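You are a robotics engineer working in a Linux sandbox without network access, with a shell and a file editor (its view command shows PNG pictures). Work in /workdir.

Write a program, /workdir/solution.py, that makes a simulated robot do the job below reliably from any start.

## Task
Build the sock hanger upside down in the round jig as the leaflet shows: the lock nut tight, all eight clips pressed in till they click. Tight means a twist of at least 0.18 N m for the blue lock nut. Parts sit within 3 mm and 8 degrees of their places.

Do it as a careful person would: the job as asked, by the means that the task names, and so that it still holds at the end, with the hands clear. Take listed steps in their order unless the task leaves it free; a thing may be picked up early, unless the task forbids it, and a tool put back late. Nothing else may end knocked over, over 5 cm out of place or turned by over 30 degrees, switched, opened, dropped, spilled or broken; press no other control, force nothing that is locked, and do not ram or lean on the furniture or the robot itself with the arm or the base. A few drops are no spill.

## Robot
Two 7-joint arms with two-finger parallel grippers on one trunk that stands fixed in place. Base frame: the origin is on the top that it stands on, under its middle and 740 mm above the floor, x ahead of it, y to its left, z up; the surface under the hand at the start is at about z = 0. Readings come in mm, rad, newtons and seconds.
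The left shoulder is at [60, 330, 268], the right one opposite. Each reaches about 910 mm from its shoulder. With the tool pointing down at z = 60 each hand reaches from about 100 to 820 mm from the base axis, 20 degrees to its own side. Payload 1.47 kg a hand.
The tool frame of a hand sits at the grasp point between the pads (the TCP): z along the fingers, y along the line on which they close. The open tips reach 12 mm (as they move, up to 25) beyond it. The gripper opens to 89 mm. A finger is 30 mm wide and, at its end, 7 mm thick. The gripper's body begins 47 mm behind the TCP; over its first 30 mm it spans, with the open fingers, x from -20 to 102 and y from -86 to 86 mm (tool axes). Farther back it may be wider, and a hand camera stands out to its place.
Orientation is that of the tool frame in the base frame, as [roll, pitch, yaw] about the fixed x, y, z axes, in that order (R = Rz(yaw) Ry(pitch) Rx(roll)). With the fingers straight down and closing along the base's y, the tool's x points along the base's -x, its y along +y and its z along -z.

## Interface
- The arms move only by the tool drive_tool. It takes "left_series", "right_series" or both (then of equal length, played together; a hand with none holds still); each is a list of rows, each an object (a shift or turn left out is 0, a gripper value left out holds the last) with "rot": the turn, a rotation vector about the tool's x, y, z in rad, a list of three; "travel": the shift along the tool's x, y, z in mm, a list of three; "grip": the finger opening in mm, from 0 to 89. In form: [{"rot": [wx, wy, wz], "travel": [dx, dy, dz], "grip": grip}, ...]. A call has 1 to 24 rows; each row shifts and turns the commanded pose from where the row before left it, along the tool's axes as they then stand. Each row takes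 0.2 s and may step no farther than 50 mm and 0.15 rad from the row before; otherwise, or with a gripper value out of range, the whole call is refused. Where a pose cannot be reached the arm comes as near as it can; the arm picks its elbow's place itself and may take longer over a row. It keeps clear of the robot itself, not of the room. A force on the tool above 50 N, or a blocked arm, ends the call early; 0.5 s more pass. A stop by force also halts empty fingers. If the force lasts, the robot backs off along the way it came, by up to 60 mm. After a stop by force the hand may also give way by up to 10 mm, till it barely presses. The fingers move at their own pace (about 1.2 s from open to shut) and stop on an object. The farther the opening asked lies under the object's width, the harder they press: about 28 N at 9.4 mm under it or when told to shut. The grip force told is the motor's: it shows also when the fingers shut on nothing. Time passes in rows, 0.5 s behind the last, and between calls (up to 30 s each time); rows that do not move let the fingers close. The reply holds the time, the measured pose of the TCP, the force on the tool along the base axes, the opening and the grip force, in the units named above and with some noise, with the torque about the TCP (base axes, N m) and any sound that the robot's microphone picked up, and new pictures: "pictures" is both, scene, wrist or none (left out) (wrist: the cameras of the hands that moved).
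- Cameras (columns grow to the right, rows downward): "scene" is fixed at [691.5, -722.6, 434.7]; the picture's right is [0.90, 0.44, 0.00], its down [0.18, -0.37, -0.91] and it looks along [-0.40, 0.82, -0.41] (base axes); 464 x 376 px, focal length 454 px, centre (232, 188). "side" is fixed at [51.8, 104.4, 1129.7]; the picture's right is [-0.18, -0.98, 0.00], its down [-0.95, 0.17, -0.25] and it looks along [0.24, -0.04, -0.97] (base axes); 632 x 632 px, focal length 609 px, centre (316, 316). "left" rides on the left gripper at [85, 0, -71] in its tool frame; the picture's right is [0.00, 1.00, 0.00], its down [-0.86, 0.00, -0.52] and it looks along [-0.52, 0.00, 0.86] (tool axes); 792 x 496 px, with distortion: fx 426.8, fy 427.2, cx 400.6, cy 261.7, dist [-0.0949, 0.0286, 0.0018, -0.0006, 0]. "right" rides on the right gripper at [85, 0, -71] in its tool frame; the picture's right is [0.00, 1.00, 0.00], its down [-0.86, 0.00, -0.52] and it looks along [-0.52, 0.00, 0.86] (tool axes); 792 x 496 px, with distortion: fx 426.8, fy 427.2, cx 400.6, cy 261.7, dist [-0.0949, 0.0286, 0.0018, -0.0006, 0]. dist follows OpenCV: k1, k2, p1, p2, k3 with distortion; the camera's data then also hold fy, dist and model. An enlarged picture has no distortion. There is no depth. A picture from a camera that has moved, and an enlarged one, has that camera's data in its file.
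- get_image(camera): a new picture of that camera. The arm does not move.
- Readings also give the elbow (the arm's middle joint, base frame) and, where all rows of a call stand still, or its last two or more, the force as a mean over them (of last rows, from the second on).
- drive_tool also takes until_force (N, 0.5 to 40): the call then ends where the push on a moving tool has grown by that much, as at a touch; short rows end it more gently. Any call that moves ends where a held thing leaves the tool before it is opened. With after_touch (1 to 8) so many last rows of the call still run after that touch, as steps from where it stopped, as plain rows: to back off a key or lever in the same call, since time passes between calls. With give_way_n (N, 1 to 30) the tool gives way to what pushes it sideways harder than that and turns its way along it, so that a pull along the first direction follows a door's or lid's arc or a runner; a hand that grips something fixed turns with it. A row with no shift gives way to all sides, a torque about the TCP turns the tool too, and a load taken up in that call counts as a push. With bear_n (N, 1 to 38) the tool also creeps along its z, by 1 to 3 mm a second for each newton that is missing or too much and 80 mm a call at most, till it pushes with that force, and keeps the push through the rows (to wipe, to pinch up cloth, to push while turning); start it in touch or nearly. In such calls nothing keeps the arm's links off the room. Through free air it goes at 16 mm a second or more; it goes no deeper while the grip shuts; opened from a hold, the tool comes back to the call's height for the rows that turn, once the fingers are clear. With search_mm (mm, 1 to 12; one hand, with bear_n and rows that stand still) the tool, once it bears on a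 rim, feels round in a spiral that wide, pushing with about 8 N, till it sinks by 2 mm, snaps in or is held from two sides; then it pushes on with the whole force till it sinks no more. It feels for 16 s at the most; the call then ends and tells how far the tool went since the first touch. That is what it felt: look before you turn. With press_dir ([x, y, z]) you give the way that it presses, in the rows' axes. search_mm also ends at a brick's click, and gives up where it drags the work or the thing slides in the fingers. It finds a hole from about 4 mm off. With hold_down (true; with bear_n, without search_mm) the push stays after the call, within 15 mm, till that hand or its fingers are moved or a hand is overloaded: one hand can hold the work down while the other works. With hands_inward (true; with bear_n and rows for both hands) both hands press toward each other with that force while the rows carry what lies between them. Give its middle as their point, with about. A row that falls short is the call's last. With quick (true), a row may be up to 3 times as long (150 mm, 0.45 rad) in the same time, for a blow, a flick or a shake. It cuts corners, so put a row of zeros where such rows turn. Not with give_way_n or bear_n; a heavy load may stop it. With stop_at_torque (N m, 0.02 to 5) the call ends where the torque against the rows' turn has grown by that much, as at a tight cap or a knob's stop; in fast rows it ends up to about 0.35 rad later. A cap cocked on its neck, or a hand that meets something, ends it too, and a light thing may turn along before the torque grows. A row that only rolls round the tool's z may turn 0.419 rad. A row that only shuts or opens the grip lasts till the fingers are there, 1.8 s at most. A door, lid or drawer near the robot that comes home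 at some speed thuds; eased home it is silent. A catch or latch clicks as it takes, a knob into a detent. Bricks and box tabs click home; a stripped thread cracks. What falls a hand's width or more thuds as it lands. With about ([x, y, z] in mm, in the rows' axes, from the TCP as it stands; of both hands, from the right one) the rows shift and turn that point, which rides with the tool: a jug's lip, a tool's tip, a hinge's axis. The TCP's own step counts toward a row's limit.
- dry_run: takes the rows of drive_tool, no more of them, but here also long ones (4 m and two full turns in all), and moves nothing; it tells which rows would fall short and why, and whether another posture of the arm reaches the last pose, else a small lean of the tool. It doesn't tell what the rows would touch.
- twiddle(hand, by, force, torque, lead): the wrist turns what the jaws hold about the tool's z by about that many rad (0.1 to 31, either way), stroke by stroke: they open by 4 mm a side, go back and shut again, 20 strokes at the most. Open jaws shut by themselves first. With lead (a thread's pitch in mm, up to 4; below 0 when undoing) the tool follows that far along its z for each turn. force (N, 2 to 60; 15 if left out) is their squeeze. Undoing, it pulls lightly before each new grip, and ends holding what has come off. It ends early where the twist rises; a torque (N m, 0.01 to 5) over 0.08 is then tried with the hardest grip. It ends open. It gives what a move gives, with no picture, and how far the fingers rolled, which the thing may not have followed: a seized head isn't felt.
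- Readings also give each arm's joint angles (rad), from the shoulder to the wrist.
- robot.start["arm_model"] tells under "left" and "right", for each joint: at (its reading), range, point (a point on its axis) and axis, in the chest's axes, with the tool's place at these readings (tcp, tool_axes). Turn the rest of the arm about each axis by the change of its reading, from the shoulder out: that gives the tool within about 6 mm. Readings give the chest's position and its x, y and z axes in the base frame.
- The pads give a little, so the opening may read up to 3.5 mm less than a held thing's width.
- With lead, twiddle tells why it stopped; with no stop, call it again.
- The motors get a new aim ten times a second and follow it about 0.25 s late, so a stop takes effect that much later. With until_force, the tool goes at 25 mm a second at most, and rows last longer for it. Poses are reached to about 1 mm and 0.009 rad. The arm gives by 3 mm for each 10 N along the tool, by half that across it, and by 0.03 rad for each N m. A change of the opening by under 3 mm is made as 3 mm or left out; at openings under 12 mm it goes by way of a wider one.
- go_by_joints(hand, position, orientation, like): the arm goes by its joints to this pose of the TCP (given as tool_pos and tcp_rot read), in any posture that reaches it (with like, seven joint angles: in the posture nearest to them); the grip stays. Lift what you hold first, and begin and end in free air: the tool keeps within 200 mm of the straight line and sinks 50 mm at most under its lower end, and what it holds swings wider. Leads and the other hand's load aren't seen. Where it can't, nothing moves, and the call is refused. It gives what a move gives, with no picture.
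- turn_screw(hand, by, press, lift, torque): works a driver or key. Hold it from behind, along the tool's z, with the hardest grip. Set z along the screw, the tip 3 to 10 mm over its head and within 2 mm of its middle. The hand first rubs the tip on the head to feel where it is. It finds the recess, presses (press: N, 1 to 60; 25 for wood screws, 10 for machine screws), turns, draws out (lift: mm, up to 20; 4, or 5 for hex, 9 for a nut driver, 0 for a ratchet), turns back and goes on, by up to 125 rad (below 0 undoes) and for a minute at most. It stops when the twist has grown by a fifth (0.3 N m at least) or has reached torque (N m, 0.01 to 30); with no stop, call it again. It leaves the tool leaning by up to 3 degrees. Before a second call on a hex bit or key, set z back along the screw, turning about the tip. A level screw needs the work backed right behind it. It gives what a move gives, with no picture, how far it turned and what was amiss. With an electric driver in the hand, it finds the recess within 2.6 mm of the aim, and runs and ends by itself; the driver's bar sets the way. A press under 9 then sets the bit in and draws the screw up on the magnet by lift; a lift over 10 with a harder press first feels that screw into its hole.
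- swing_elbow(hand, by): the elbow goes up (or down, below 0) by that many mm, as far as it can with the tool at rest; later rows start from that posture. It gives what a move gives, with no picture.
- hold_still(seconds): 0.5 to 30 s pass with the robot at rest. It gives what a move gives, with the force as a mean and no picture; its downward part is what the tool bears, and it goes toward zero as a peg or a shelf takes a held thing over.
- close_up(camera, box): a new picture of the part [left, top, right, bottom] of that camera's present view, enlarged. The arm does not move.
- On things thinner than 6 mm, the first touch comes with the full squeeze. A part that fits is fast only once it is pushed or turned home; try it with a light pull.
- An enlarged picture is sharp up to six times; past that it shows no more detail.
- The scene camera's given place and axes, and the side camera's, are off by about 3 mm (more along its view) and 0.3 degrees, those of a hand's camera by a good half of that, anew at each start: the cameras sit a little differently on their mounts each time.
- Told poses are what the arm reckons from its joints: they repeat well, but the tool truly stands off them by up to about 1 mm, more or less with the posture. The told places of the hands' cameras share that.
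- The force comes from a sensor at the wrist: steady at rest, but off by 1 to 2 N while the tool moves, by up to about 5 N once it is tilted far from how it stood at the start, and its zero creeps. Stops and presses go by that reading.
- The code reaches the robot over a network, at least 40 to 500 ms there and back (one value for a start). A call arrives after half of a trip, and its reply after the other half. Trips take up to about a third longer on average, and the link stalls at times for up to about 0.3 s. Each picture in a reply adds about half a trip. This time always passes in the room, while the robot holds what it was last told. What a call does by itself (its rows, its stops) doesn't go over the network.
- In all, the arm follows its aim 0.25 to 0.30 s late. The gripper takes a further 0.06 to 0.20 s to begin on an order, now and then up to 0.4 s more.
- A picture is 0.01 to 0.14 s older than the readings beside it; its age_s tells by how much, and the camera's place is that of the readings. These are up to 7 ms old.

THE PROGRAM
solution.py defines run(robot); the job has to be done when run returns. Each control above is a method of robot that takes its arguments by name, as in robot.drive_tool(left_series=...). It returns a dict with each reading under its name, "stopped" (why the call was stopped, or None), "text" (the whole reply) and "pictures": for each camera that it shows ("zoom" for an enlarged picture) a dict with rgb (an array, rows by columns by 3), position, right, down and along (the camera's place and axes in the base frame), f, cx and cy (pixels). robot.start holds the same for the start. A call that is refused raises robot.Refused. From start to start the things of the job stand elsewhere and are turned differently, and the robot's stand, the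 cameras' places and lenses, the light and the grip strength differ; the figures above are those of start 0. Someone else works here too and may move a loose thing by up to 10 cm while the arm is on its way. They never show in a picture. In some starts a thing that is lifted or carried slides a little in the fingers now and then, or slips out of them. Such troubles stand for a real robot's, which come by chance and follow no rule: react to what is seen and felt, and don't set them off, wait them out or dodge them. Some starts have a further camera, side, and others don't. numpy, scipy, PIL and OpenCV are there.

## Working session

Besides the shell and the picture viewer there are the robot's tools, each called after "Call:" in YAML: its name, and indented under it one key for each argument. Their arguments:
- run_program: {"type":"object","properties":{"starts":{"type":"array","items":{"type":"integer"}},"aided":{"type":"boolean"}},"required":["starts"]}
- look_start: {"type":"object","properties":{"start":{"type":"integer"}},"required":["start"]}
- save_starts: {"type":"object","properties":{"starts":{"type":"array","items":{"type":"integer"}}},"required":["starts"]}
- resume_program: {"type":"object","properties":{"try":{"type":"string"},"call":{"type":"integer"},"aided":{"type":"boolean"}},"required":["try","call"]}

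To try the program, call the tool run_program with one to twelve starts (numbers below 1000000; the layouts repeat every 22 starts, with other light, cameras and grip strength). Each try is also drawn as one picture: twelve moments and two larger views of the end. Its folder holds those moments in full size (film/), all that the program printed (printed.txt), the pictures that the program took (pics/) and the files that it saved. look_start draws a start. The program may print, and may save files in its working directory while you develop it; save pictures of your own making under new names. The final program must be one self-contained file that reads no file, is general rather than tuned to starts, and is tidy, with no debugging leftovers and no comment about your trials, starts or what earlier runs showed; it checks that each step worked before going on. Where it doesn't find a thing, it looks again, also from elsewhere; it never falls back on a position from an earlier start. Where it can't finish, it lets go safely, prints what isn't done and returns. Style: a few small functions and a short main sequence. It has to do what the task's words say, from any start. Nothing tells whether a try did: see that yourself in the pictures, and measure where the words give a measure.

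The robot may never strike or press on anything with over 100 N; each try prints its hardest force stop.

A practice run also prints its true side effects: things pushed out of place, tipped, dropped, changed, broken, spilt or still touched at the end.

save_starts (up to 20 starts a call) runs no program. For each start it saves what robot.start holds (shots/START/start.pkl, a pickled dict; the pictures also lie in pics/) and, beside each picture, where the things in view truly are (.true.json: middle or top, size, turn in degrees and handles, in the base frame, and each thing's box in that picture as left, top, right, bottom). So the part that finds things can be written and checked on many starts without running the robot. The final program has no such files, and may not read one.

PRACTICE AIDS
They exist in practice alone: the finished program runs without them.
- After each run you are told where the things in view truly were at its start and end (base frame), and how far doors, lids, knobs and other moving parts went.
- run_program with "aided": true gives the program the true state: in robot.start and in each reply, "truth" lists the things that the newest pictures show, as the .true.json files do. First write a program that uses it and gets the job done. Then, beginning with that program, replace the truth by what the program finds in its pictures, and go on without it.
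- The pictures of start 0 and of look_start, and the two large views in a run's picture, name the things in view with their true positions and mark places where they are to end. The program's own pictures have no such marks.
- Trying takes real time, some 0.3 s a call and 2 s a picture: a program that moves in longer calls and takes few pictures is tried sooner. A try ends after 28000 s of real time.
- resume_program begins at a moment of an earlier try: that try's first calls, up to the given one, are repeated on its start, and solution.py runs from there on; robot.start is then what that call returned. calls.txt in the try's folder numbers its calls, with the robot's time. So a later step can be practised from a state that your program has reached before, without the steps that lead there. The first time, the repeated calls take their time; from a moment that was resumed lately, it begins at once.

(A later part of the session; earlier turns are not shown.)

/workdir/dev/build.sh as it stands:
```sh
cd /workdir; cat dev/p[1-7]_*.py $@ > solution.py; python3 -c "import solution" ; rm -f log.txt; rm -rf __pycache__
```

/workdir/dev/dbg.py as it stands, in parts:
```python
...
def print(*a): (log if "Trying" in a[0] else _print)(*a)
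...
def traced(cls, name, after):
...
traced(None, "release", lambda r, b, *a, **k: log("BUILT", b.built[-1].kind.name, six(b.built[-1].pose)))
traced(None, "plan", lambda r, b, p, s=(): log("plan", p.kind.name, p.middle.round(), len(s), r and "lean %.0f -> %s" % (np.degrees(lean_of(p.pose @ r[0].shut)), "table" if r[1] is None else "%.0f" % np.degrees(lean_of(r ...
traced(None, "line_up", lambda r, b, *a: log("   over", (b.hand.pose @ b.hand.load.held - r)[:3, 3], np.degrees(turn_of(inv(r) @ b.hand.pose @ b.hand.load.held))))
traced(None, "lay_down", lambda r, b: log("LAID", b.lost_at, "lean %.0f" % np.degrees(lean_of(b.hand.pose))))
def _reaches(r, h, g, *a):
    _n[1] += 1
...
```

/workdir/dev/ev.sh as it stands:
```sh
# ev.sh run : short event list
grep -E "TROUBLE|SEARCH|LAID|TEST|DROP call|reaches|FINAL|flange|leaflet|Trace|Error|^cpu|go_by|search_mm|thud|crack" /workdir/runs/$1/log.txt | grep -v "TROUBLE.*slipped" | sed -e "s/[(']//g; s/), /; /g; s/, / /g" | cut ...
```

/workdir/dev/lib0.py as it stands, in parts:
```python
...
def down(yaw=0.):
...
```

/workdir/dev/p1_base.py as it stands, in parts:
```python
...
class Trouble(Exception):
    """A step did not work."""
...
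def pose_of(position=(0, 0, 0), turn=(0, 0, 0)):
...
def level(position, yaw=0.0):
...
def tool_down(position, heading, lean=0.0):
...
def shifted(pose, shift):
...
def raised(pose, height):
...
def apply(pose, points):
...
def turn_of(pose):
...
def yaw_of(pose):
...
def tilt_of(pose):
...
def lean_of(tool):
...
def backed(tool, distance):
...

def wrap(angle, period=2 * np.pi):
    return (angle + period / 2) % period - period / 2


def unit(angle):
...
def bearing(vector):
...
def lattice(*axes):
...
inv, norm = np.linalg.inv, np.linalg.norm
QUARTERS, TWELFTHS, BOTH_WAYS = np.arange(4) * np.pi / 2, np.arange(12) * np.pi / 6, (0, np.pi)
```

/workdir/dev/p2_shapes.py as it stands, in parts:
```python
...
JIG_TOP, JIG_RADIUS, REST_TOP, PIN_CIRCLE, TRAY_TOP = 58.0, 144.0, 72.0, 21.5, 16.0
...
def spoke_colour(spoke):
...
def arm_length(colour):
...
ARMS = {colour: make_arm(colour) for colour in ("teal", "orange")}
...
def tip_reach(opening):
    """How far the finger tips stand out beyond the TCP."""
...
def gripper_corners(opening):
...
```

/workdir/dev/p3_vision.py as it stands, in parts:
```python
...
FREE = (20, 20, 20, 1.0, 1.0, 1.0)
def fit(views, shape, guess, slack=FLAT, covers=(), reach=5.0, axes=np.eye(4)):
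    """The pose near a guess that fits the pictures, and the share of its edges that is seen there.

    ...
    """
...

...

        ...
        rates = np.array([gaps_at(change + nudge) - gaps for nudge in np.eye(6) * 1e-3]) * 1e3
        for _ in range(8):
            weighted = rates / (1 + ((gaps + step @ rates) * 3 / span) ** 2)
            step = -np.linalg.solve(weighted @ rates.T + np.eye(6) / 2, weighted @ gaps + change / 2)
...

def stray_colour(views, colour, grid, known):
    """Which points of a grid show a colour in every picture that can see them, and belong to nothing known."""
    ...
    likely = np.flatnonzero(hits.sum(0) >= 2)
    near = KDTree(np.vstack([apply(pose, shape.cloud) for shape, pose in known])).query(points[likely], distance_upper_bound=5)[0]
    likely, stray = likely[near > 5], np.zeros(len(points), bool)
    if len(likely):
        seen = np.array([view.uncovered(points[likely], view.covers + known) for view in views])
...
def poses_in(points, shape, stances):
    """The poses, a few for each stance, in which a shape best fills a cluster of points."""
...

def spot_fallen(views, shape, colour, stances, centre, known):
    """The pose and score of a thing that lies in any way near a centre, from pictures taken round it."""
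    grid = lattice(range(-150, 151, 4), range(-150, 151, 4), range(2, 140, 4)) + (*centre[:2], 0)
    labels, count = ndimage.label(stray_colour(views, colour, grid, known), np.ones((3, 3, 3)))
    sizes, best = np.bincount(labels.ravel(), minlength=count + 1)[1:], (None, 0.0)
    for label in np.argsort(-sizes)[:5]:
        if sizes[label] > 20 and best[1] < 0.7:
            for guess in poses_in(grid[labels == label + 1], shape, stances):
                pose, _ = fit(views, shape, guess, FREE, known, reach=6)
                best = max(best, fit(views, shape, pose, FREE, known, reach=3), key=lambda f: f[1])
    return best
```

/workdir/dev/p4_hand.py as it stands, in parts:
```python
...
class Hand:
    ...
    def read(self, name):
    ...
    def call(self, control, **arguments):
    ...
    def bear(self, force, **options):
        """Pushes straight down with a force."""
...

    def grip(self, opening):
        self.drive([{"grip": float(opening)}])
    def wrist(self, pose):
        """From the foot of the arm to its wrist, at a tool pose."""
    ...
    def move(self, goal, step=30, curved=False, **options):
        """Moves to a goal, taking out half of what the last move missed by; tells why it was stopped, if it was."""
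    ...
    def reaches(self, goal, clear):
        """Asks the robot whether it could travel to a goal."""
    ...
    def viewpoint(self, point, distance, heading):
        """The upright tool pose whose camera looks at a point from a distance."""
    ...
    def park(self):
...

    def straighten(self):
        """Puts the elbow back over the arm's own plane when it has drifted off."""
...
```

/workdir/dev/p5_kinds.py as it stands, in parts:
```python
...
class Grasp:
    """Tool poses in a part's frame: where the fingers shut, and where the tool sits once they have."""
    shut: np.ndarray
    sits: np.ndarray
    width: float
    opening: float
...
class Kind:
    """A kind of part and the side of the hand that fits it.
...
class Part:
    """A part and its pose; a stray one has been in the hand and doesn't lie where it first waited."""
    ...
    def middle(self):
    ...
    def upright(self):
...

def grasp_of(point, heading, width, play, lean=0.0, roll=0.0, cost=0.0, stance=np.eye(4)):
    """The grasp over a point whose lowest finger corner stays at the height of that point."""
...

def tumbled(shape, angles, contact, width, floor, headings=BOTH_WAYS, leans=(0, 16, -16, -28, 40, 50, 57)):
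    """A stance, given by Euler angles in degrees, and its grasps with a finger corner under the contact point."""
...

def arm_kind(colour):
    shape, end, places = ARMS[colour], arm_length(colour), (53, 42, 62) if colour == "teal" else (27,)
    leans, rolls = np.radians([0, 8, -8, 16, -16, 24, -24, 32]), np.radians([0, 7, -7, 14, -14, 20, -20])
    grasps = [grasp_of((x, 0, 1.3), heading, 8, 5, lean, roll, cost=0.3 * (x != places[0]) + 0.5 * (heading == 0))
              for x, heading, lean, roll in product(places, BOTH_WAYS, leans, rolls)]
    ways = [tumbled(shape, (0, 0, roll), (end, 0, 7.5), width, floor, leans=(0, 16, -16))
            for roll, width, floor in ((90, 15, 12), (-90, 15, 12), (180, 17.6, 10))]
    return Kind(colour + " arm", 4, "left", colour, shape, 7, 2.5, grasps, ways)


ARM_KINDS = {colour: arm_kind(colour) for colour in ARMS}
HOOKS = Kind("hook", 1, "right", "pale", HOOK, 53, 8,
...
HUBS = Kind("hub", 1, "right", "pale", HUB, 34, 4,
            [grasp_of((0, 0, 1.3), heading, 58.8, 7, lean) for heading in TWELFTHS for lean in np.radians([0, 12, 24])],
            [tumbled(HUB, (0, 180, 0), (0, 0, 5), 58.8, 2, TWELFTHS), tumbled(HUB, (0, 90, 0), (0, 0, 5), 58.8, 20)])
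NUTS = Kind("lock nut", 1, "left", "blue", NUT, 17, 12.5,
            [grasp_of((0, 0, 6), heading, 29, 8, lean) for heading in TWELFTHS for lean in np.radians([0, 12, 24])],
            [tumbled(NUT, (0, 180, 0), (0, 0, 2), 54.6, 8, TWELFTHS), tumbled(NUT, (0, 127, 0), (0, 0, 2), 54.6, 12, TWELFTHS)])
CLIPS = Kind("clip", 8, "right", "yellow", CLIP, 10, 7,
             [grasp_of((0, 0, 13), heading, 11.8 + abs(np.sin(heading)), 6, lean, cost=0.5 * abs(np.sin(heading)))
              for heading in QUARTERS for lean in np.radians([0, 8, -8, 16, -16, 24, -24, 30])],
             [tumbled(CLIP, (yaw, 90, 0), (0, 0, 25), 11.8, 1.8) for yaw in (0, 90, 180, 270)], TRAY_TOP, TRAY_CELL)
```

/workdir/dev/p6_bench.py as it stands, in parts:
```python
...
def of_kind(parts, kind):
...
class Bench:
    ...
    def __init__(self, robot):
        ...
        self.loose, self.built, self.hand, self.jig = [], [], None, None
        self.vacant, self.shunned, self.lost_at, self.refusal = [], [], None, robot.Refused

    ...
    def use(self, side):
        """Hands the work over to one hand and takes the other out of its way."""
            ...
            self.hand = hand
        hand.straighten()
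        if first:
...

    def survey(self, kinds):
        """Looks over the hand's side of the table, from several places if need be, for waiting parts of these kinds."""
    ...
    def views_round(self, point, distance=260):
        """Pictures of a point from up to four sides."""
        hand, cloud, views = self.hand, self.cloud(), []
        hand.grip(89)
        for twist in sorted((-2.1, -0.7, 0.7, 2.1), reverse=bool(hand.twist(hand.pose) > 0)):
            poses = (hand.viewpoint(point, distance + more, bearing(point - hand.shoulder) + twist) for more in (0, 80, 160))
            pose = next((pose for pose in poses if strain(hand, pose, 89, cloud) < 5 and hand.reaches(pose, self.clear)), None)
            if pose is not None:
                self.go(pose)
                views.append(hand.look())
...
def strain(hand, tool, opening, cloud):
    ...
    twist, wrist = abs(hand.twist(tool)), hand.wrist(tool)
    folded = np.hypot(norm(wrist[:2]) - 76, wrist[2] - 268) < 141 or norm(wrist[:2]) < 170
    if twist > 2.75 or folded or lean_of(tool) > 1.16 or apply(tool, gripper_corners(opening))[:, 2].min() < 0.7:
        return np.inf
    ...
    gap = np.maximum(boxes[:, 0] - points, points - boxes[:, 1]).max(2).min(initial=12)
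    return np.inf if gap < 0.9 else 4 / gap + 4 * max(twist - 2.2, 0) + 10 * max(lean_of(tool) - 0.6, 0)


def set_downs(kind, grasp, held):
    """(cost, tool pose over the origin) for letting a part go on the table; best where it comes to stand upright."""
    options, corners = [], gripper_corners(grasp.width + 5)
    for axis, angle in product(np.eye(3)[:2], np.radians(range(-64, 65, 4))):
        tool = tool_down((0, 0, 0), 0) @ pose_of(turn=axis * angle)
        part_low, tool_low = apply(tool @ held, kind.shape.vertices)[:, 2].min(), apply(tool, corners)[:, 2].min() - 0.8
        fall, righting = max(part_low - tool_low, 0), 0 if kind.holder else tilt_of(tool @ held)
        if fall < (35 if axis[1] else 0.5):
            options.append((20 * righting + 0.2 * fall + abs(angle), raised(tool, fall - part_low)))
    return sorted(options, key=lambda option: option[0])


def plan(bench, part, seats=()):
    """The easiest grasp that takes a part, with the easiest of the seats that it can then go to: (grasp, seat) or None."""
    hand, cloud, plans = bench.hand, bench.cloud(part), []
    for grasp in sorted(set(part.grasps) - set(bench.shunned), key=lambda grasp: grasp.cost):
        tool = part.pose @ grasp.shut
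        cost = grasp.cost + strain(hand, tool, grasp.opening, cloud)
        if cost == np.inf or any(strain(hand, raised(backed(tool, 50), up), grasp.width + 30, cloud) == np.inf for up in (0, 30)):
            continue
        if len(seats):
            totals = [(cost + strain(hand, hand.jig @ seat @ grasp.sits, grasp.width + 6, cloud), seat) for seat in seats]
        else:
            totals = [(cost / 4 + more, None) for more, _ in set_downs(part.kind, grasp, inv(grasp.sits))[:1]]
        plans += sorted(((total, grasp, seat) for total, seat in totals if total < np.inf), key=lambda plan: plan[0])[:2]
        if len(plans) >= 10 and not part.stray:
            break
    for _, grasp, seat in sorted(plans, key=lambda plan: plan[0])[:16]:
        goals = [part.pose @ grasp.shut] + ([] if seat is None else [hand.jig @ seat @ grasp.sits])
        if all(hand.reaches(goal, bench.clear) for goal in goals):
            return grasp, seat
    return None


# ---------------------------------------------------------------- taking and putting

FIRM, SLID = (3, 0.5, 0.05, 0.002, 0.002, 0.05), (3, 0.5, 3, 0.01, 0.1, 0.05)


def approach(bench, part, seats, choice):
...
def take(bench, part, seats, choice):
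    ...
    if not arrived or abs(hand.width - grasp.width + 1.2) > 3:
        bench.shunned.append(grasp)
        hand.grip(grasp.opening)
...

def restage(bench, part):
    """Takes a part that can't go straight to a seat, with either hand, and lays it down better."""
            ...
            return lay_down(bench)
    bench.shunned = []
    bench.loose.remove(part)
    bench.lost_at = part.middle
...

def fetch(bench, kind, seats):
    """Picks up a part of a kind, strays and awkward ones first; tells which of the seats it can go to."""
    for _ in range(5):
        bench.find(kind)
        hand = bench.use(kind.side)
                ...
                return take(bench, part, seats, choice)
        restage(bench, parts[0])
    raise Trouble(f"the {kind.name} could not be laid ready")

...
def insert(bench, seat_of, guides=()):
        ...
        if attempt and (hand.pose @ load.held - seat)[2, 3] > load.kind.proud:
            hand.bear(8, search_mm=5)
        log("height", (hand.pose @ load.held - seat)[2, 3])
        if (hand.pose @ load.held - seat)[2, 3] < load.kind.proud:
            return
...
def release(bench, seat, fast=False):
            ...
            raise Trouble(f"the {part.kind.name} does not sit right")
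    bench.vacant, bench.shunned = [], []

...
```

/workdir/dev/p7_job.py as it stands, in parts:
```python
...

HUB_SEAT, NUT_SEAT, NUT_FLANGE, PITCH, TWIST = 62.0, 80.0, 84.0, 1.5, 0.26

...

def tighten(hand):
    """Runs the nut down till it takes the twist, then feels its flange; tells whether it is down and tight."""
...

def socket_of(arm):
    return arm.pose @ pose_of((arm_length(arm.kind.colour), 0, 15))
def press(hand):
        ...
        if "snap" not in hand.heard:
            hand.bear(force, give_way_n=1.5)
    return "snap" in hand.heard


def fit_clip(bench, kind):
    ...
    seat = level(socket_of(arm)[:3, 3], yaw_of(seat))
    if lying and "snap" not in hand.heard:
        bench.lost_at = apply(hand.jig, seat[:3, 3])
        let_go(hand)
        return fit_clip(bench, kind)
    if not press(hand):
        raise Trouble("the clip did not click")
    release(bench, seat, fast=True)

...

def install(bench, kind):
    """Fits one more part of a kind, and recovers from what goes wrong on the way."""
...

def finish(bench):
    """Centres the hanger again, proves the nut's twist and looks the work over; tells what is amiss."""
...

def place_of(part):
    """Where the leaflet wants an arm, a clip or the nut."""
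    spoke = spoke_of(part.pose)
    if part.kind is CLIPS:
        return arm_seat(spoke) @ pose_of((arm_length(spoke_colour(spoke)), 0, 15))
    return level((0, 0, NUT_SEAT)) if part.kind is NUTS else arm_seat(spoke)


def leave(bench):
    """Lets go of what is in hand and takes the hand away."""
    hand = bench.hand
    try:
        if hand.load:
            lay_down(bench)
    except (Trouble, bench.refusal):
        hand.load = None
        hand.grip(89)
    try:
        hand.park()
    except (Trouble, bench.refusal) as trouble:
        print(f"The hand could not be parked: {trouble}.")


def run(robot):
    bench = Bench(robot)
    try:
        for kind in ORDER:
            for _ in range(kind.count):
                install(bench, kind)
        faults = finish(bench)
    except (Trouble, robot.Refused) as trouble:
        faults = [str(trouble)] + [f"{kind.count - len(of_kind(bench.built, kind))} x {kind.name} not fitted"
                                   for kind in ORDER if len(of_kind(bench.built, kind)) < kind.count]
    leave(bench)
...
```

View /tmp/a.png

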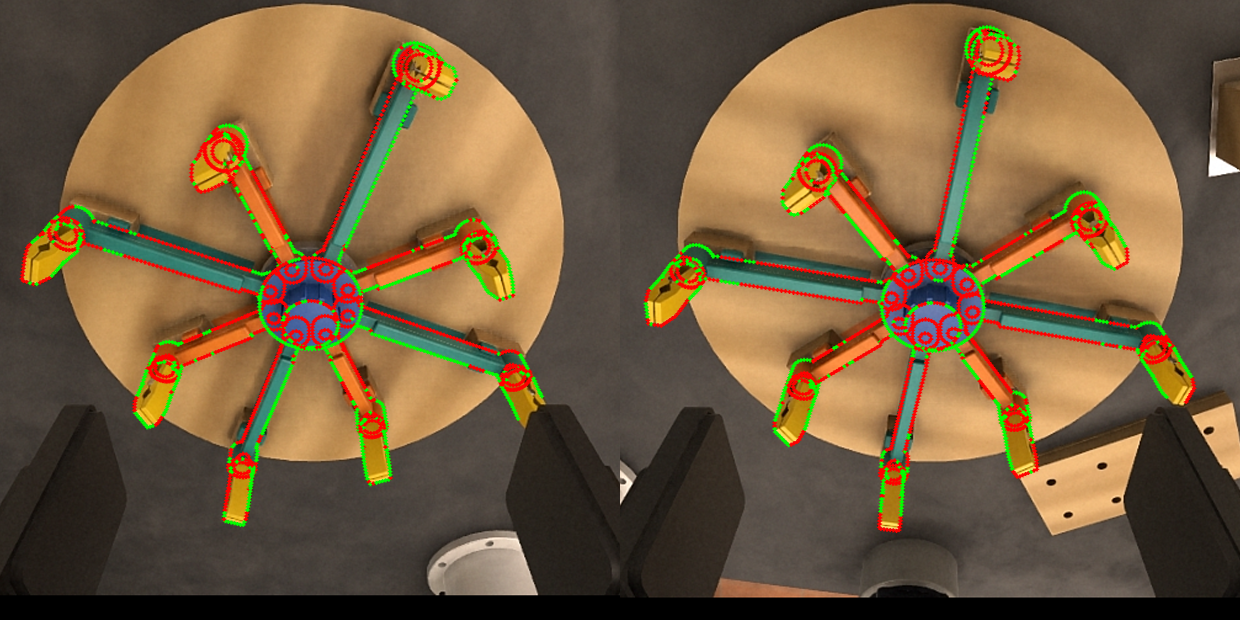

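```bash
cd /workdir; python3 - <<'E'
import re
def sub(f,a,b,n=1):
    s=open(f).read(); assert s.count(a)>=1,(f,a); open(f,'w').write(s.replace(a,b) if n==0 else s.replace(a,b,n))
# ---- hand
f='dev/p4_hand.py'
sub(f,'''    def grip(self, opening):''','''    def ease(self):
        """Takes the push off, so that the tool doesn't spring when the fingers open."""
        for _ in range(2):
            self.bear(1, give_way_n=1)

    def grip(self, opening):''')
s=open(f).read(); i=s.index('    def straighten(self):')
open(f,'w').write(s[:i]+'''    def straighten(self, limit):
        """Puts the elbow back over the arm's own plane if it has swung off by more than a limit; tells whether it had."""
        if abs(self.read("joint angles")[2]) < limit:
            return False
        self.park()
        like = [-self.sign * bearing(self.wrist(self.pose)), -0.65, 0, 2.4, 0, 1.35, self.sign * self.twist(self.pose)]
        self.call("go_by_joints", hand=self.side, position=self.read("tool_pos").tolist(),
                  orientation=self.read("tcp_rot").tolist(), like=[float(angle) for angle in like])
        return True
''')
# ---- kinds
f='dev/p5_kinds.py'
sub(f,'''    """Tool poses in a part's frame: where the fingers shut, and where the tool sits once they have."""
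    shut: np.ndarray
    sits: np.ndarray
''','''    """A way to take a part; tool is the tool's pose in the part's frame."""
    tool: np.ndarray
''')
s=open(f).read(); i=s.index('def grasp_of('); j=s.index('def tumbled(')
s=s[:i]+'''def grasp_of(point, heading, width, play, lean=0.0, cost=0.0, stance=np.eye(4)):
    """The grasp over a point whose lowest finger corner stays at the height of that point."""
    rise = 15 * abs(np.sin(lean))
    tool = backed(raised(tool_down(point, heading, lean), rise), tip_reach(width))
    return Grasp(inv(stance) @ tool, width, width + 2 * play, cost + rise / 2)


'''+s[j:]
i=s.index('def arm_kind('); j=s.index('ARM_KINDS =')
s=s[:i]+'''def arm_kind(colour):
    shape, end, places = ARMS[colour], arm_length(colour), (53, 42, 62) if colour == "teal" else (27, 21, 35)
    grasps = [grasp_of((x, 0, 1.3), heading, 8, 5, lean, cost=0.3 * (x != places[0]) + 0.5 * (heading == 0))
              for x, heading, lean in product(places, BOTH_WAYS, np.radians([0, 8, -8, 16, -16, 24, -24, -31, 32, 40, 48, 55]))]
    ways = [tumbled(shape, (0, 0, roll), (end, 0, 7.5), width, floor, leans=(0, 16, -16, -28, 30, 45))
            for roll, width, floor in ((90, 15, 11), (-90, 15, 11), (180, 17.6, 9))]
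    return Kind(colour + " arm", 4, "left", colour, shape, 7, 2.5, grasps, ways)


'''+s[j:]
open(f,'w').write(s)
# ---- bench
f='dev/p6_bench.py'
s=open(f).read().replace('.shut','.tool').replace('.sits','.tool'); open(f,'w').write(s)
sub(f,'hand.straighten()','hand.straighten(1.1)')
sub(f,'''        hand, cloud, views = self.hand, self.cloud(), []
        hand.grip(89)
        for twist in sorted((-2.1, -0.7, 0.7, 2.1), reverse=bool(hand.twist(hand.pose) > 0)):
            poses = (hand.viewpoint(point, distance + more, bearing(point - hand.shoulder) + twist) for more in (0, 80, 160))
''','''        hand, cloud, views = self.hand, self.cloud(), []
        azimuth = bearing(point - hand.shoulder)
        easier = unit(azimuth) * np.sign(450 - norm(point - hand.shoulder))
        hand.grip(89)
        for twist in sorted((-2.1, -0.7, 0.7, 2.1), reverse=bool(hand.twist(hand.pose) > 0)):
            poses = (hand.viewpoint(point + more * easier, distance + more * 0.7, azimuth + twist) for more in (0, 45, 90, 135, 180))
''')
sub(f,'''    folded = np.hypot(norm(wrist[:2]) - 76, wrist[2] - 268) < 141 or norm(wrist[:2]) < 170
    if twist > 2.75 or folded or''','''    unfolded = min(np.hypot(norm(wrist[:2]) - 76, wrist[2] - 268) - 141, norm(wrist[:2]) - 170)
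    if twist > 2.75 or unfolded < 0 or''')
sub(f,'''4 / gap + 4 * max(twist - 2.2, 0) + 10 * max(lean_of(tool) - 0.6, 0)''','''4 / gap + 4 * max(twist - 2.2, 0) + 10 * max(lean_of(tool) - 0.6, 0) + max(3 - unfolded / 6, 0)''')
s=open(f).read(); i=s.index('def set_downs('); j=s.index('# ---------------------------------------------------------------- taking')
s=s[:i]+'''def set_downs(kind, grasp, held):
    """(cost, tool pose over the origin) for letting a part go on the table; best where it settles nearest to upright."""
    options, corners = [], gripper_corners(grasp.width + 5)
    for axis, angle in product(np.eye(3)[:2], np.radians(range(-64, 65, 4))):
        tool = tool_down((0, 0, 0), 0) @ pose_of(turn=axis * angle)
        part_low, tool_low = apply(tool @ held, kind.shape.vertices)[:, 2].min(), apply(tool, corners)[:, 2].min() - 0.8
        fall = max(part_low - tool_low, 0)
        topple, settled = min((tilt_of(tool @ held @ inv(stance)), tilt_of(stance)) for stance in kind.stances)
        if fall < (35 if axis[1] else 9):
            options.append((20 * settled * (not kind.holder) + 12 * topple + 0.2 * fall + abs(angle), raised(tool, fall - part_low)))
    return sorted(options, key=lambda option: option[0])


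def plan(bench, part, seats=()):
    """The easiest grasp that takes a part, with the easiest of the seats that it can then go to: (grasp, seat) or None."""
    hand, cloud, plans = bench.hand, bench.cloud(part), []
    for grasp in sorted(part.grasps, key=lambda grasp: grasp.cost):
        tool = part.pose @ grasp.tool
        cost = grasp.cost + strain(hand, tool, grasp.opening, cloud) + 6 * sum(alike(tool, failed) for failed in bench.failed)
        if cost == np.inf or any(strain(hand, raised(backed(tool, 50), up), grasp.width + 30, cloud) == np.inf for up in (0, 30)):
            continue
        if len(seats):
            ends = [(strain(hand, hand.jig @ seat @ grasp.tool, grasp.width + 6, cloud), seat) for seat in seats]
        else:
            ends = [(4 * more, None) for more, _ in set_downs(part.kind, grasp, inv(grasp.tool))[:1]]
        ends = sorted((end for end in ends if end[0] < np.inf), key=lambda end: end[0])
        if ends:
            plans.append((cost + ends[0][0], grasp, [seat for _, seat in ends[:3]]))
    for _, grasp, ends in sorted(plans, key=lambda plan: plan[0])[:30]:
        for seat in ends if hand.reaches(part.pose @ grasp.tool, bench.clear) else ():
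            if seat is None or hand.reaches(hand.jig @ seat @ grasp.tool, bench.clear):
                return grasp, seat
    return None


'''+s[j:]
open(f,'w').write(s)
sub(f,'self.vacant, self.shunned, self.lost_at','self.vacant, self.failed, self.lost_at')
sub(f,'''        change = inv(planned) @ part.pose @ choice[0].tool
        if norm(change[:3, 3]) < 5 and norm(turn_of(change)) < 0.15:
''','''        if alike(planned, part.pose @ choice[0].tool):
''')
sub(f,'bench.shunned.append(grasp)','bench.failed.append(goal)')
sub(f,'    bench.shunned = []\n','')
sub(f,'bench.vacant, bench.shunned = [], []','bench.vacant, bench.failed = [], []')
sub(f,'''        restage(bench, parts[0])
''','''        if not hand.straighten(0.25):
            restage(bench, parts[0])
''')
sub(f,'''    for _ in range(5):
        bench.find(kind)''','''    for _ in range(8):
        bench.find(kind)''')
sub(f,'''            hand.bear(8, search_mm=5)
''','''            hand.bear(8, search_mm=5)
            hand.ease()
''')
sub('dev/p1_base.py','''def wrap(angle''','''def alike(pose, other):
    change = inv(pose) @ other
    return norm(change[:3, 3]) < 5 and norm(turn_of(change)) < 0.15


def wrap(angle''')
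# ---- search
f='dev/p3_vision.py'
s=open(f).read(); i=s.index('def spot_fallen(')
s=s[:i]+'''def spot_fallen(views, shape, colour, stances, centre, known):
    """The pose and score of a thing that lies in any way near a centre, from pictures taken round it."""
    grid = lattice(range(-150, 151, 4), range(-150, 151, 4), range(2, 140, 4)) + (*centre[:2], 0)
    others = KDTree(np.vstack([apply(pose, other.cloud) for other, pose in known]))
    labels, count = ndimage.label(stray_colour(views, colour, grid, known, others), np.ones((3, 3, 3)))
    sizes, best = np.bincount(labels.ravel(), minlength=count + 1)[1:], (None, 0.0)
    for label in np.argsort(-sizes)[:5]:
        if sizes[label] > 20 and best[1] < 0.7:
            for guess in poses_in(grid[labels == label + 1], shape, stances):
                pose, _ = fit(views, shape, guess, FREE, known, reach=6)
                pose, score = fit(views, shape, pose, FREE, known, reach=3)
                points = apply(pose, shape.cloud)
                if points[:, 2].min() > -2 and np.mean(others.query(points)[0] < 2) < 0.5:
                    best = max(best, (pose, score + 0.05 * (tilt_of(pose) < 0.1)), key=lambda f: f[1])
    return best
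'''
s=s.replace('def stray_colour(views, colour, grid, known):','def stray_colour(views, colour, grid, known, others):')
s=s.replace('''    near = KDTree(np.vstack([apply(pose, shape.cloud) for shape, pose in known])).query(points[likely], distance_upper_bound=5)[0]
    likely, stray = likely[near > 5], np.zeros(len(points), bool)
''','''    likely, stray = likely[others.query(points[likely], distance_upper_bound=5)[0] > 5], np.zeros(len(points), bool)
''')
open(f,'w').write(s)
# ---- job
f='dev/p7_job.py'
sub(f,'HUB_SEAT, NUT_SEAT, NUT_FLANGE, PITCH, TWIST = 62.0, 80.0, 84.0, 1.5, 0.26','HUB_SEAT, NUT_SEAT, NUT_FLANGE = 62.0, 80.0, 84.0\nPITCH, STROKE, TWIST = 1.5, 2.0, 0.26')
s=open(f).read(); i=s.index('def tighten('); j=s.index('def socket_of(')
s=s[:i]+'''def tips_of(hand):
    return (hand.pose - hand.jig)[2, 3] - tip_reach(hand.width)


def tighten(hand, tips):
    """Runs the nut down, centring it at each stroke, till it takes the twist; tells whether it is tight and down."""
    for stroke in range(30):
        hand.move(over_nut(hand, max(tips - stroke * STROKE * PITCH / (2 * np.pi), NUT_FLANGE + 2)), step=4, until_force=8)
        hand.grip(0)
        if "rose to the torque" in hand.call("twiddle", hand=hand.side, by=STROKE, lead=PITCH, torque=TWIST)["text"]:
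            hand.move(over_nut(hand, tips_of(hand)), step=3)
            hand.move(over_nut(hand, NUT_FLANGE - 5), step=1, until_force=3)
            flange = tips_of(hand)
            log("flange", flange, stroke)
            hand.move(raised(hand.pose, 3), step=3)
            return flange < NUT_FLANGE + 1.6
    return False


def fit_nut(bench, kind):
    hub, = of_kind(bench.built, HUBS)
    seat = fetch(bench, kind, [level((0, 0, NUT_SEAT), yaw) for yaw in TWELFTHS])
    insert(bench, lambda: level((*hub.pose[:2, 3], NUT_SEAT), yaw_of(seat)))
    hand = bench.hand
    load, tips = hand.load, (hand.pose @ hand.load.held - hand.jig)[2, 3] + 6
    hand.load = None
    hand.grip(48)
    if lean_of(hand.pose) > 0.03:
        hand.move(backed(hand.pose, 25), step=8)
        bench.go(over_nut(hand, tips + 18))
    if not tighten(hand, tips):
        hand.call("twiddle", hand=hand.side, by=-31, lead=-PITCH)
        hand.grip(48)
        bench.lost_at = hand.jig[:3, 3]
        raise Trouble("the lock nut did not run down")
    hand.load = load
    release(bench, seat, fast=True)


'''+s[j:]
s=s.replace('''            hand.bear(force, give_way_n=1.5)
    return''','''            hand.bear(force, give_way_n=1.5)
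    hand.ease()
    return''')
s=s.replace('''    if lying and "snap" not in hand.heard:
        bench.lost_at = apply(hand.jig, seat[:3, 3])
        let_go(hand)
        return fit_clip(bench, kind)
    if not press(hand):
        raise Trouble("the clip did not click")
''','''    if not ("snap" in hand.heard if lying else press(hand)):
        bench.lost_at = apply(hand.jig, seat[:3, 3])
        let_go(hand)
        raise Trouble("the clip stands in its socket but has not clicked")
''')
i=s.index('def finish('); j=s.index('def leave(')
s=s[:i]+'''def place_of(part):
    """Where the leaflet wants the nut or a clip, turned as it is."""
    spoke = spoke_of(part.pose)
    radius = PIN_CIRCLE + arm_length(spoke_colour(spoke)) if part.kind is CLIPS else 0
    return level(radius * unit(spoke * np.pi / 4) + (0, 0, part.pose[2, 3]), yaw_of(part.pose))


def offsets(bench):
    """How far the nut and the clips, which hold the arms' two ends, are seen from their places."""
    parts = of_kind(bench.built, NUTS) + of_kind(bench.built, CLIPS)
    for part in parts:
        part.pose = place_of(part)
    scores = bench.measure(bench.views_round(apply(bench.hand.jig, (0, 0, 85)), 280), parts)[1]
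    log("FINAL", [(round(s, 2), *(p.pose - place_of(p))[:2, 3].round(1).tolist()) for p, s in zip(parts, scores)])
    return [norm((part.pose - place_of(part))[:2, 3]) if score > 0.45 else np.inf for part, score in zip(parts, scores)]


def finish(bench):
    """Looks the work over, and centres it by its nut if it has drifted; tells what is amiss."""
    hand, faults = bench.use("right"), []
    nut, *clips = offsets(bench)
    if 1.5 < nut < np.inf:
        hand.grip(48)
        bench.go(over_nut(hand, NUT_FLANGE + 25))
        faults += [] if tighten(hand, NUT_FLANGE) else ["the lock nut is not tight"]
        hand.move(backed(hand.pose, 45), step=10)
        nut, *clips = offsets(bench)
    faults += ["the lock nut is out of place"] * int(nut > 3)
    return faults + ["a clip or its arm is out of place" for clip in clips if clip > 3]


'''+s[j:]
open(f,'w').write(s)
sub('dev/dbg.py','r[0].shut','r[0].tool'); sub('dev/dbg.py','r[0].sits','r[0].tool')
E
sh dev/build.sh dev/dbg.py
cat > dev/x3.py <<'E'

def log(*a): pass
def run(robot):
    import time
    b = Bench(robot); b.jig = level((365, 50, 0), np.pi / 2)
    for h in b.hands.values(): h.jig = b.jig
    for side in ("left", "right"):
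        h = b.use(side); h.park(); h.straighten(0); b.go(tool_down((350, 200 * h.sign, 200), 0)); out = open("grid_%s.txt" % side, "w")
        for r in (95, 115, 140, 170, 200):
            row = []
            for az in (-50, -10, 30, 70):
                for rel in (0, 45, 70, 90, 110, 135):
                    kind = ARM_KINDS["orange" if (az // 40) % 2 else "teal"]
                    p = Part(kind, level(b.hands["left"].shoulder + r * unit(np.radians(az)), np.radians(az + rel)) @ pose_of(-kind.shape.middle * (1, 1, 0)))
                    if norm((apply(p.pose, kind.shape.vertices) - b.hands["left"].shoulder)[:, :2], axis=1).min() < 64: row.append(" ."); continue
                    c = plan(b, p, [arm_seat(s) for s in range(8) if spoke_colour(s) == kind.colour])
                    row.append("XX" if c is None else "%2.0f" % np.degrees(lean_of(p.pose @ c[0].tool)))
                row.append("|")
            print(side[0], r, " ".join(row))
E
sh dev/build.sh dev/x3.py
```

```text
(no output)
```

Call:
run_program:
  starts: [0]

```text
start 0: the program ran to its end; ended at 250 s after 1739 calls; force stops 0; side effects: none; picture: runs/019_start0/film.png
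truly, at the start (base frame, mm): white hanger hook middle [496.0, -138.0, 50.0], turned -67.0 degrees; grey pinned hub middle [468.0, -280.0, 9.0], turned -86.0 degrees; long teal arm middle [215.0, 243.0, 8.0], turned -73.0 degrees; short orange arm middle [116.0, 433.0, 8.0], turned -85.0 degrees; long teal arm middle [281.0, 300.0, 8.0], turned -102.0 degrees; short orange arm middle [253.0, 479.0, 8.0], turned -52.0 degrees; long teal arm middle [342.0, 274.0, 8.0], turned -79.0 degrees; short orange arm middle [333.0, 463.0, 8.0], turned -95.0 degrees; long teal arm middle [412.0, 315.0, 8.0], turned -66.0 degrees; short orange arm middle [477.0, 446.0, 8.0], turned -64.0 degrees; yellow swivel clip middle [133.0, -125.0, 31.0], turned -53.0 degrees; yellow swivel clip middle [161.0, -161.0, 31.0], turned -53.0 degrees; yellow swivel clip middle [188.0, -198.0, 31.0], turned -53.0 degrees; yellow swivel clip middle [216.0, -235.0, 31.0], turned -53.0 degrees; yellow swivel clip middle [174.0, -95.0, 31.0], turned -53.0 degrees; yellow swivel clip middle [201.0, -132.0, 31.0], turned -53.0 degrees
truly, at the end (base frame, mm): white hanger hook middle [496.0, -138.0, 50.0], turned -67.0 degrees; grey pinned hub middle [468.0, -280.0, 9.0], turned -86.0 degrees; long teal arm middle [215.0, 243.0, 8.0], turned -73.0 degrees; short orange arm middle [116.0, 433.0, 8.0], turned -85.0 degrees; long teal arm middle [281.0, 300.0, 8.0], turned -102.0 degrees; short orange arm middle [253.0, 479.0, 8.0], turned -52.0 degrees; long teal arm middle [342.0, 274.0, 8.0], turned -79.0 degrees; short orange arm middle [333.0, 463.0, 8.0], turned -95.0 degrees; long teal arm middle [412.0, 315.0, 8.0], turned -66.0 degrees; short orange arm middle [477.0, 446.0, 8.0], turned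 -64.0 degrees; yellow swivel clip middle [133.0, -125.0, 31.0], turned -53.0 degrees; yellow swivel clip middle [161.0, -161.0, 31.0], turned -53.0 degrees; yellow swivel clip middle [188.0, -198.0, 31.0], turned -53.0 degrees; yellow swivel clip middle [216.0, -235.0, 31.0], turned -53.0 degrees; yellow swivel clip middle [174.0, -95.0, 31.0], turned -53.0 degrees; yellow swivel clip middle [201.0, -132.0, 31.0], turned -53.0 degrees
l 95  .  . XX XX XX  . |  . XX XX XX XX XX |  .  . XX XX XX  . |  . XX XX XX XX XX |
l 115  . 31 XX XX XX XX | 31 XX XX XX XX 31 |  . 31 XX XX XX 31 | 31 31 XX XX XX 31 |
l 140 24 24 31 48 XX XX | 24 31 31 XX 31 24 | 24 24 31 40 31 24 | 24 31 31 40 31 24 |
l 170 XX 16 24 32 XX 16 | 16 24 31 31 24 16 | 16 24 24 31 24 16 | 16 24 31 31 24 16 |
l 200  8  8 16 32 16  8 | 16 16 16 24 16  8 |  8 16 16 24 16  8 | 16 16 16 24 16  8 |
r 95  .  . XX XX XX  . |  . XX XX XX XX 40 |  .  . XX XX XX  . |  . XX XX XX XX XX |
r 115  . 24 XX XX XX XX | 16 XX XX XX XX 16 |  . XX XX XX XX 16 | XX XX XX XX XX XX |
r 140 24 24 24 XX XX XX |  8 16 XX 32 16  8 | XX XX XX XX 16 XX | XX XX XX XX XX XX |
r 170  8  8  0  8  8  0 |  0  8  0  0  0  0 | XX XX 16  8 16 XX | XX XX XX XX XX XX |
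r 200  0  0  0  0  0  0 |  0  0  0  0  0  0 | XX 16 16 16 XX XX | XX XX XX XX XX XX |
```

```bash
cd /workdir; python3 - <<'E'
import json,glob,pickle,numpy as np
for s in range(20):
    st=pickle.load(open(f'shots/{s}/start.pkl','rb')); sh=np.array(st['arm_model']['left']['point'][0][:2]); seen={}
    for f in glob.glob(f'shots/{s}/pics/*.true.json'):
        for t in json.load(open(f))['things']:
            if ' arm' in t['name'] or 'nut' in t['name']: seen[tuple(t['centre'])]=t
    o=[]
    for c,t in seen.items():
        d=np.array(c[:2])-sh; r=np.hypot(*d); az=np.degrees(np.arctan2(d[1],d[0]))
        if r<175: o.append('%s r%.0f az%.0f rel%.0f'%(t['name'].split()[1][0],r,az,(t['yaw']-az)%180))
    print(s,len(seen),o)
print(st['arm_model']['left']['range'], st['arm_model']['left'].keys())
E
```

```text
0 8 ['o r117 az61 rel34']
1 8 ['t r115 az-37 rel141']
2 8 ['t r146 az-6 rel57', 'o r161 az50 rel35']
3 8 ['o r165 az15 rel113']
4 8 ['t r171 az-63 rel123', 'o r101 az3 rel67']
5 8 ['o r132 az11 rel79']
6 8 ['o r134 az48 rel46', 'o r162 az36 rel53']
7 8 []
8 8 ['t r132 az-23 rel145', 'o r166 az38 rel73']
9 8 ['t r117 az11 rel81']
10 8 []
11 8 ['t r146 az-35 rel94', 'o r167 az25 rel88']
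12 8 ['t r162 az-12 rel97', 'o r142 az68 rel7']
13 8 ['t r152 az-50 rel136', 'o r127 az15 rel42']
14 8 ['t r110 az-5 rel74', 'o r144 az58 rel20']
15 8 ['o r160 az-70 rel145']
16 8 ['t r119 az-29 rel87', 'o r115 az48 rel31']
17 8 ['o r150 az32 rel37']
18 8 ['t r134 az-15 rel69', 'o r160 az36 rel36']
19 8 ['t r126 az-26 rel107']
[[-3.05433, 3.05433], [-2.02458, 2.05949], [-3.05433, 3.05433], [-0.05236, 3.15905], [-3.05433, 3.05433], [-1.65806, 3.10669], [-3.05433, 3.05433]] dict_keys(['at', 'range', 'point', 'axis', 'slides', 'tcp', 'tool_axes'])
```

```bash
cd /workdir; python3 - <<'E'
def sub(f,a,b,n=1):
    s=open(f).read(); assert s.count(a)>=1,(f,a); open(f,'w').write(s.replace(a,b) if n==0 else s.replace(a,b,n))
f='dev/p6_bench.py'
s=open(f).read(); i=s.index('def restage('); j=s.index('def fetch(')
s=s[:i]+'''def rakes(bench, part):
    """(cost, tool pose, shift) for drawing a part into the open, with the finger tips behind it."""
    hand, cloud, options = bench.hand, bench.cloud(part), []
    body, others = apply(part.pose, part.kind.shape.cloud), KDTree(cloud)
    for heading, length in product(np.radians(range(0, 360, 12)), (60, 90, 120, 150)):
        way, lane = unit(heading), np.linspace(0, length, 7)
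        radius = norm(part.middle + length * way - hand.shoulder)
        if radius < 200 or min(others.query(body + far * way)[0].min() for far in lane[1:]) < 5:
            continue
        along, across = apply(level((0, 0, 0), -heading), body - part.middle).T[:2]
        behind = -along[abs(across) < 20].min()
        for lean in np.radians((0, -16, -26, -34)):
            tool = grasp_of(part.middle * (1, 1, 0) - (behind + 23) * way + (0, 0, 2), heading, RAKE_GAP, 0, lean).tool
            poses = [backed(tool, 50)] + [shifted(tool, far * way) for far in lane[::2]]
            cost = max(strain(hand, pose, RAKE_GAP, cloud) for pose in poses) + behind / 2 + max(240 - radius, 0) / 8 + length / 60
            options += [(cost, tool, (length + 7) * way)] if cost < np.inf else []
    return sorted(options, key=lambda option: option[0])


def rake(bench, part):
    """Draws a part along the table to where it can be taken; tells whether there was a way."""
    hand = bench.hand
    for _, tool, shift in rakes(bench, part)[:20]:
        if hand.reaches(tool, bench.clear):
            hand.grip(RAKE_GAP)
            bench.go(backed(tool, 50))
            if not hand.move(tool, step=4, until_force=4):
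                hand.move(shifted(tool, shift), step=5, until_force=6)
                hand.move(shifted(hand.pose, -8 * shift / norm(shift)), step=4)
            hand.move(backed(hand.pose, 50), step=10)
            bench.lose(part, part.middle + shift / 2)
            return True
    return False


def restage(bench, part):
    """Brings a part that can't go straight to a seat to lie better: raked, or laid down anew by either hand."""
    if part.upright and part.middle[2] < 14 and rake(bench, part):
        return
    for side in sorted(bench.hands, key=lambda side: side != part.kind.side):
        bench.use(side)
        choice = plan(bench, part)
        if choice:
            take(bench, part, (), choice)
            return lay_down(bench)
    bench.lose(part, part.middle)
    raise Trouble(f"the {part.kind.name} lies where it can't be taken")


'''+s[j:]
s=s.replace('''0.01, 0.1, 0.05)
''','''0.01, 0.1, 0.05)
RAKE_GAP = 22
''',1)
s=s.replace('''    def survey(self, kinds):''','''    def lose(self, part, point):
        """Notes that a loose part has to be sought anew, near a point."""
        self.loose.remove(part)
        self.lost_at = point

    def survey(self, kinds):''')
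open(f,'w').write(s)
f='dev/p7_job.py'
sub(f,'''def install(''','''def unfitted(bench, kind):
    return kind.count - len(of_kind(bench.built, kind))


def next_kind(bench):
    """The kind that the leaflet asks for next, or None. The arms make one step; the outer ones make room for the inner."""
    kind = next((kind for kind in ORDER if unfitted(bench, kind)), None)
    arms = [part for part in bench.loose if part.kind in ARM_KINDS.values()]
    if kind in ARM_KINDS.values() and arms:
        return max(arms, key=lambda arm: norm(arm.middle - bench.hands[kind.side].shoulder)).kind
    return kind


def install(''')
sub(f,'''        for kind in ORDER:
            for _ in range(kind.count):
                install(bench, kind)
''','''        while next_kind(bench):
            install(bench, next_kind(bench))
''')
sub(f,'''[f"{kind.count - len(of_kind(bench.built, kind))} x {kind.name} not fitted"
                                   for kind in ORDER if len(of_kind(bench.built, kind)) < kind.count]''','''[f"{unfitted(bench, kind)} x {kind.name} not fitted" for kind in ORDER if unfitted(bench, kind)]''')
sub('dev/dbg.py','def _reaches(','traced(None, "rake", lambda r, b, p: log("RAKED", r, p.kind.name, p.middle.round(), "to", b.lost_at, "lean %.0f" % np.degrees(lean_of(b.hand.pose)), "cpu", traced.t))\ndef _reaches(')
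sub('dev/ev.sh','TROUBLE|','TROUBLE|RAKED|')
E
sh dev/build.sh dev/dbg.py
```

```text
(no output)
```

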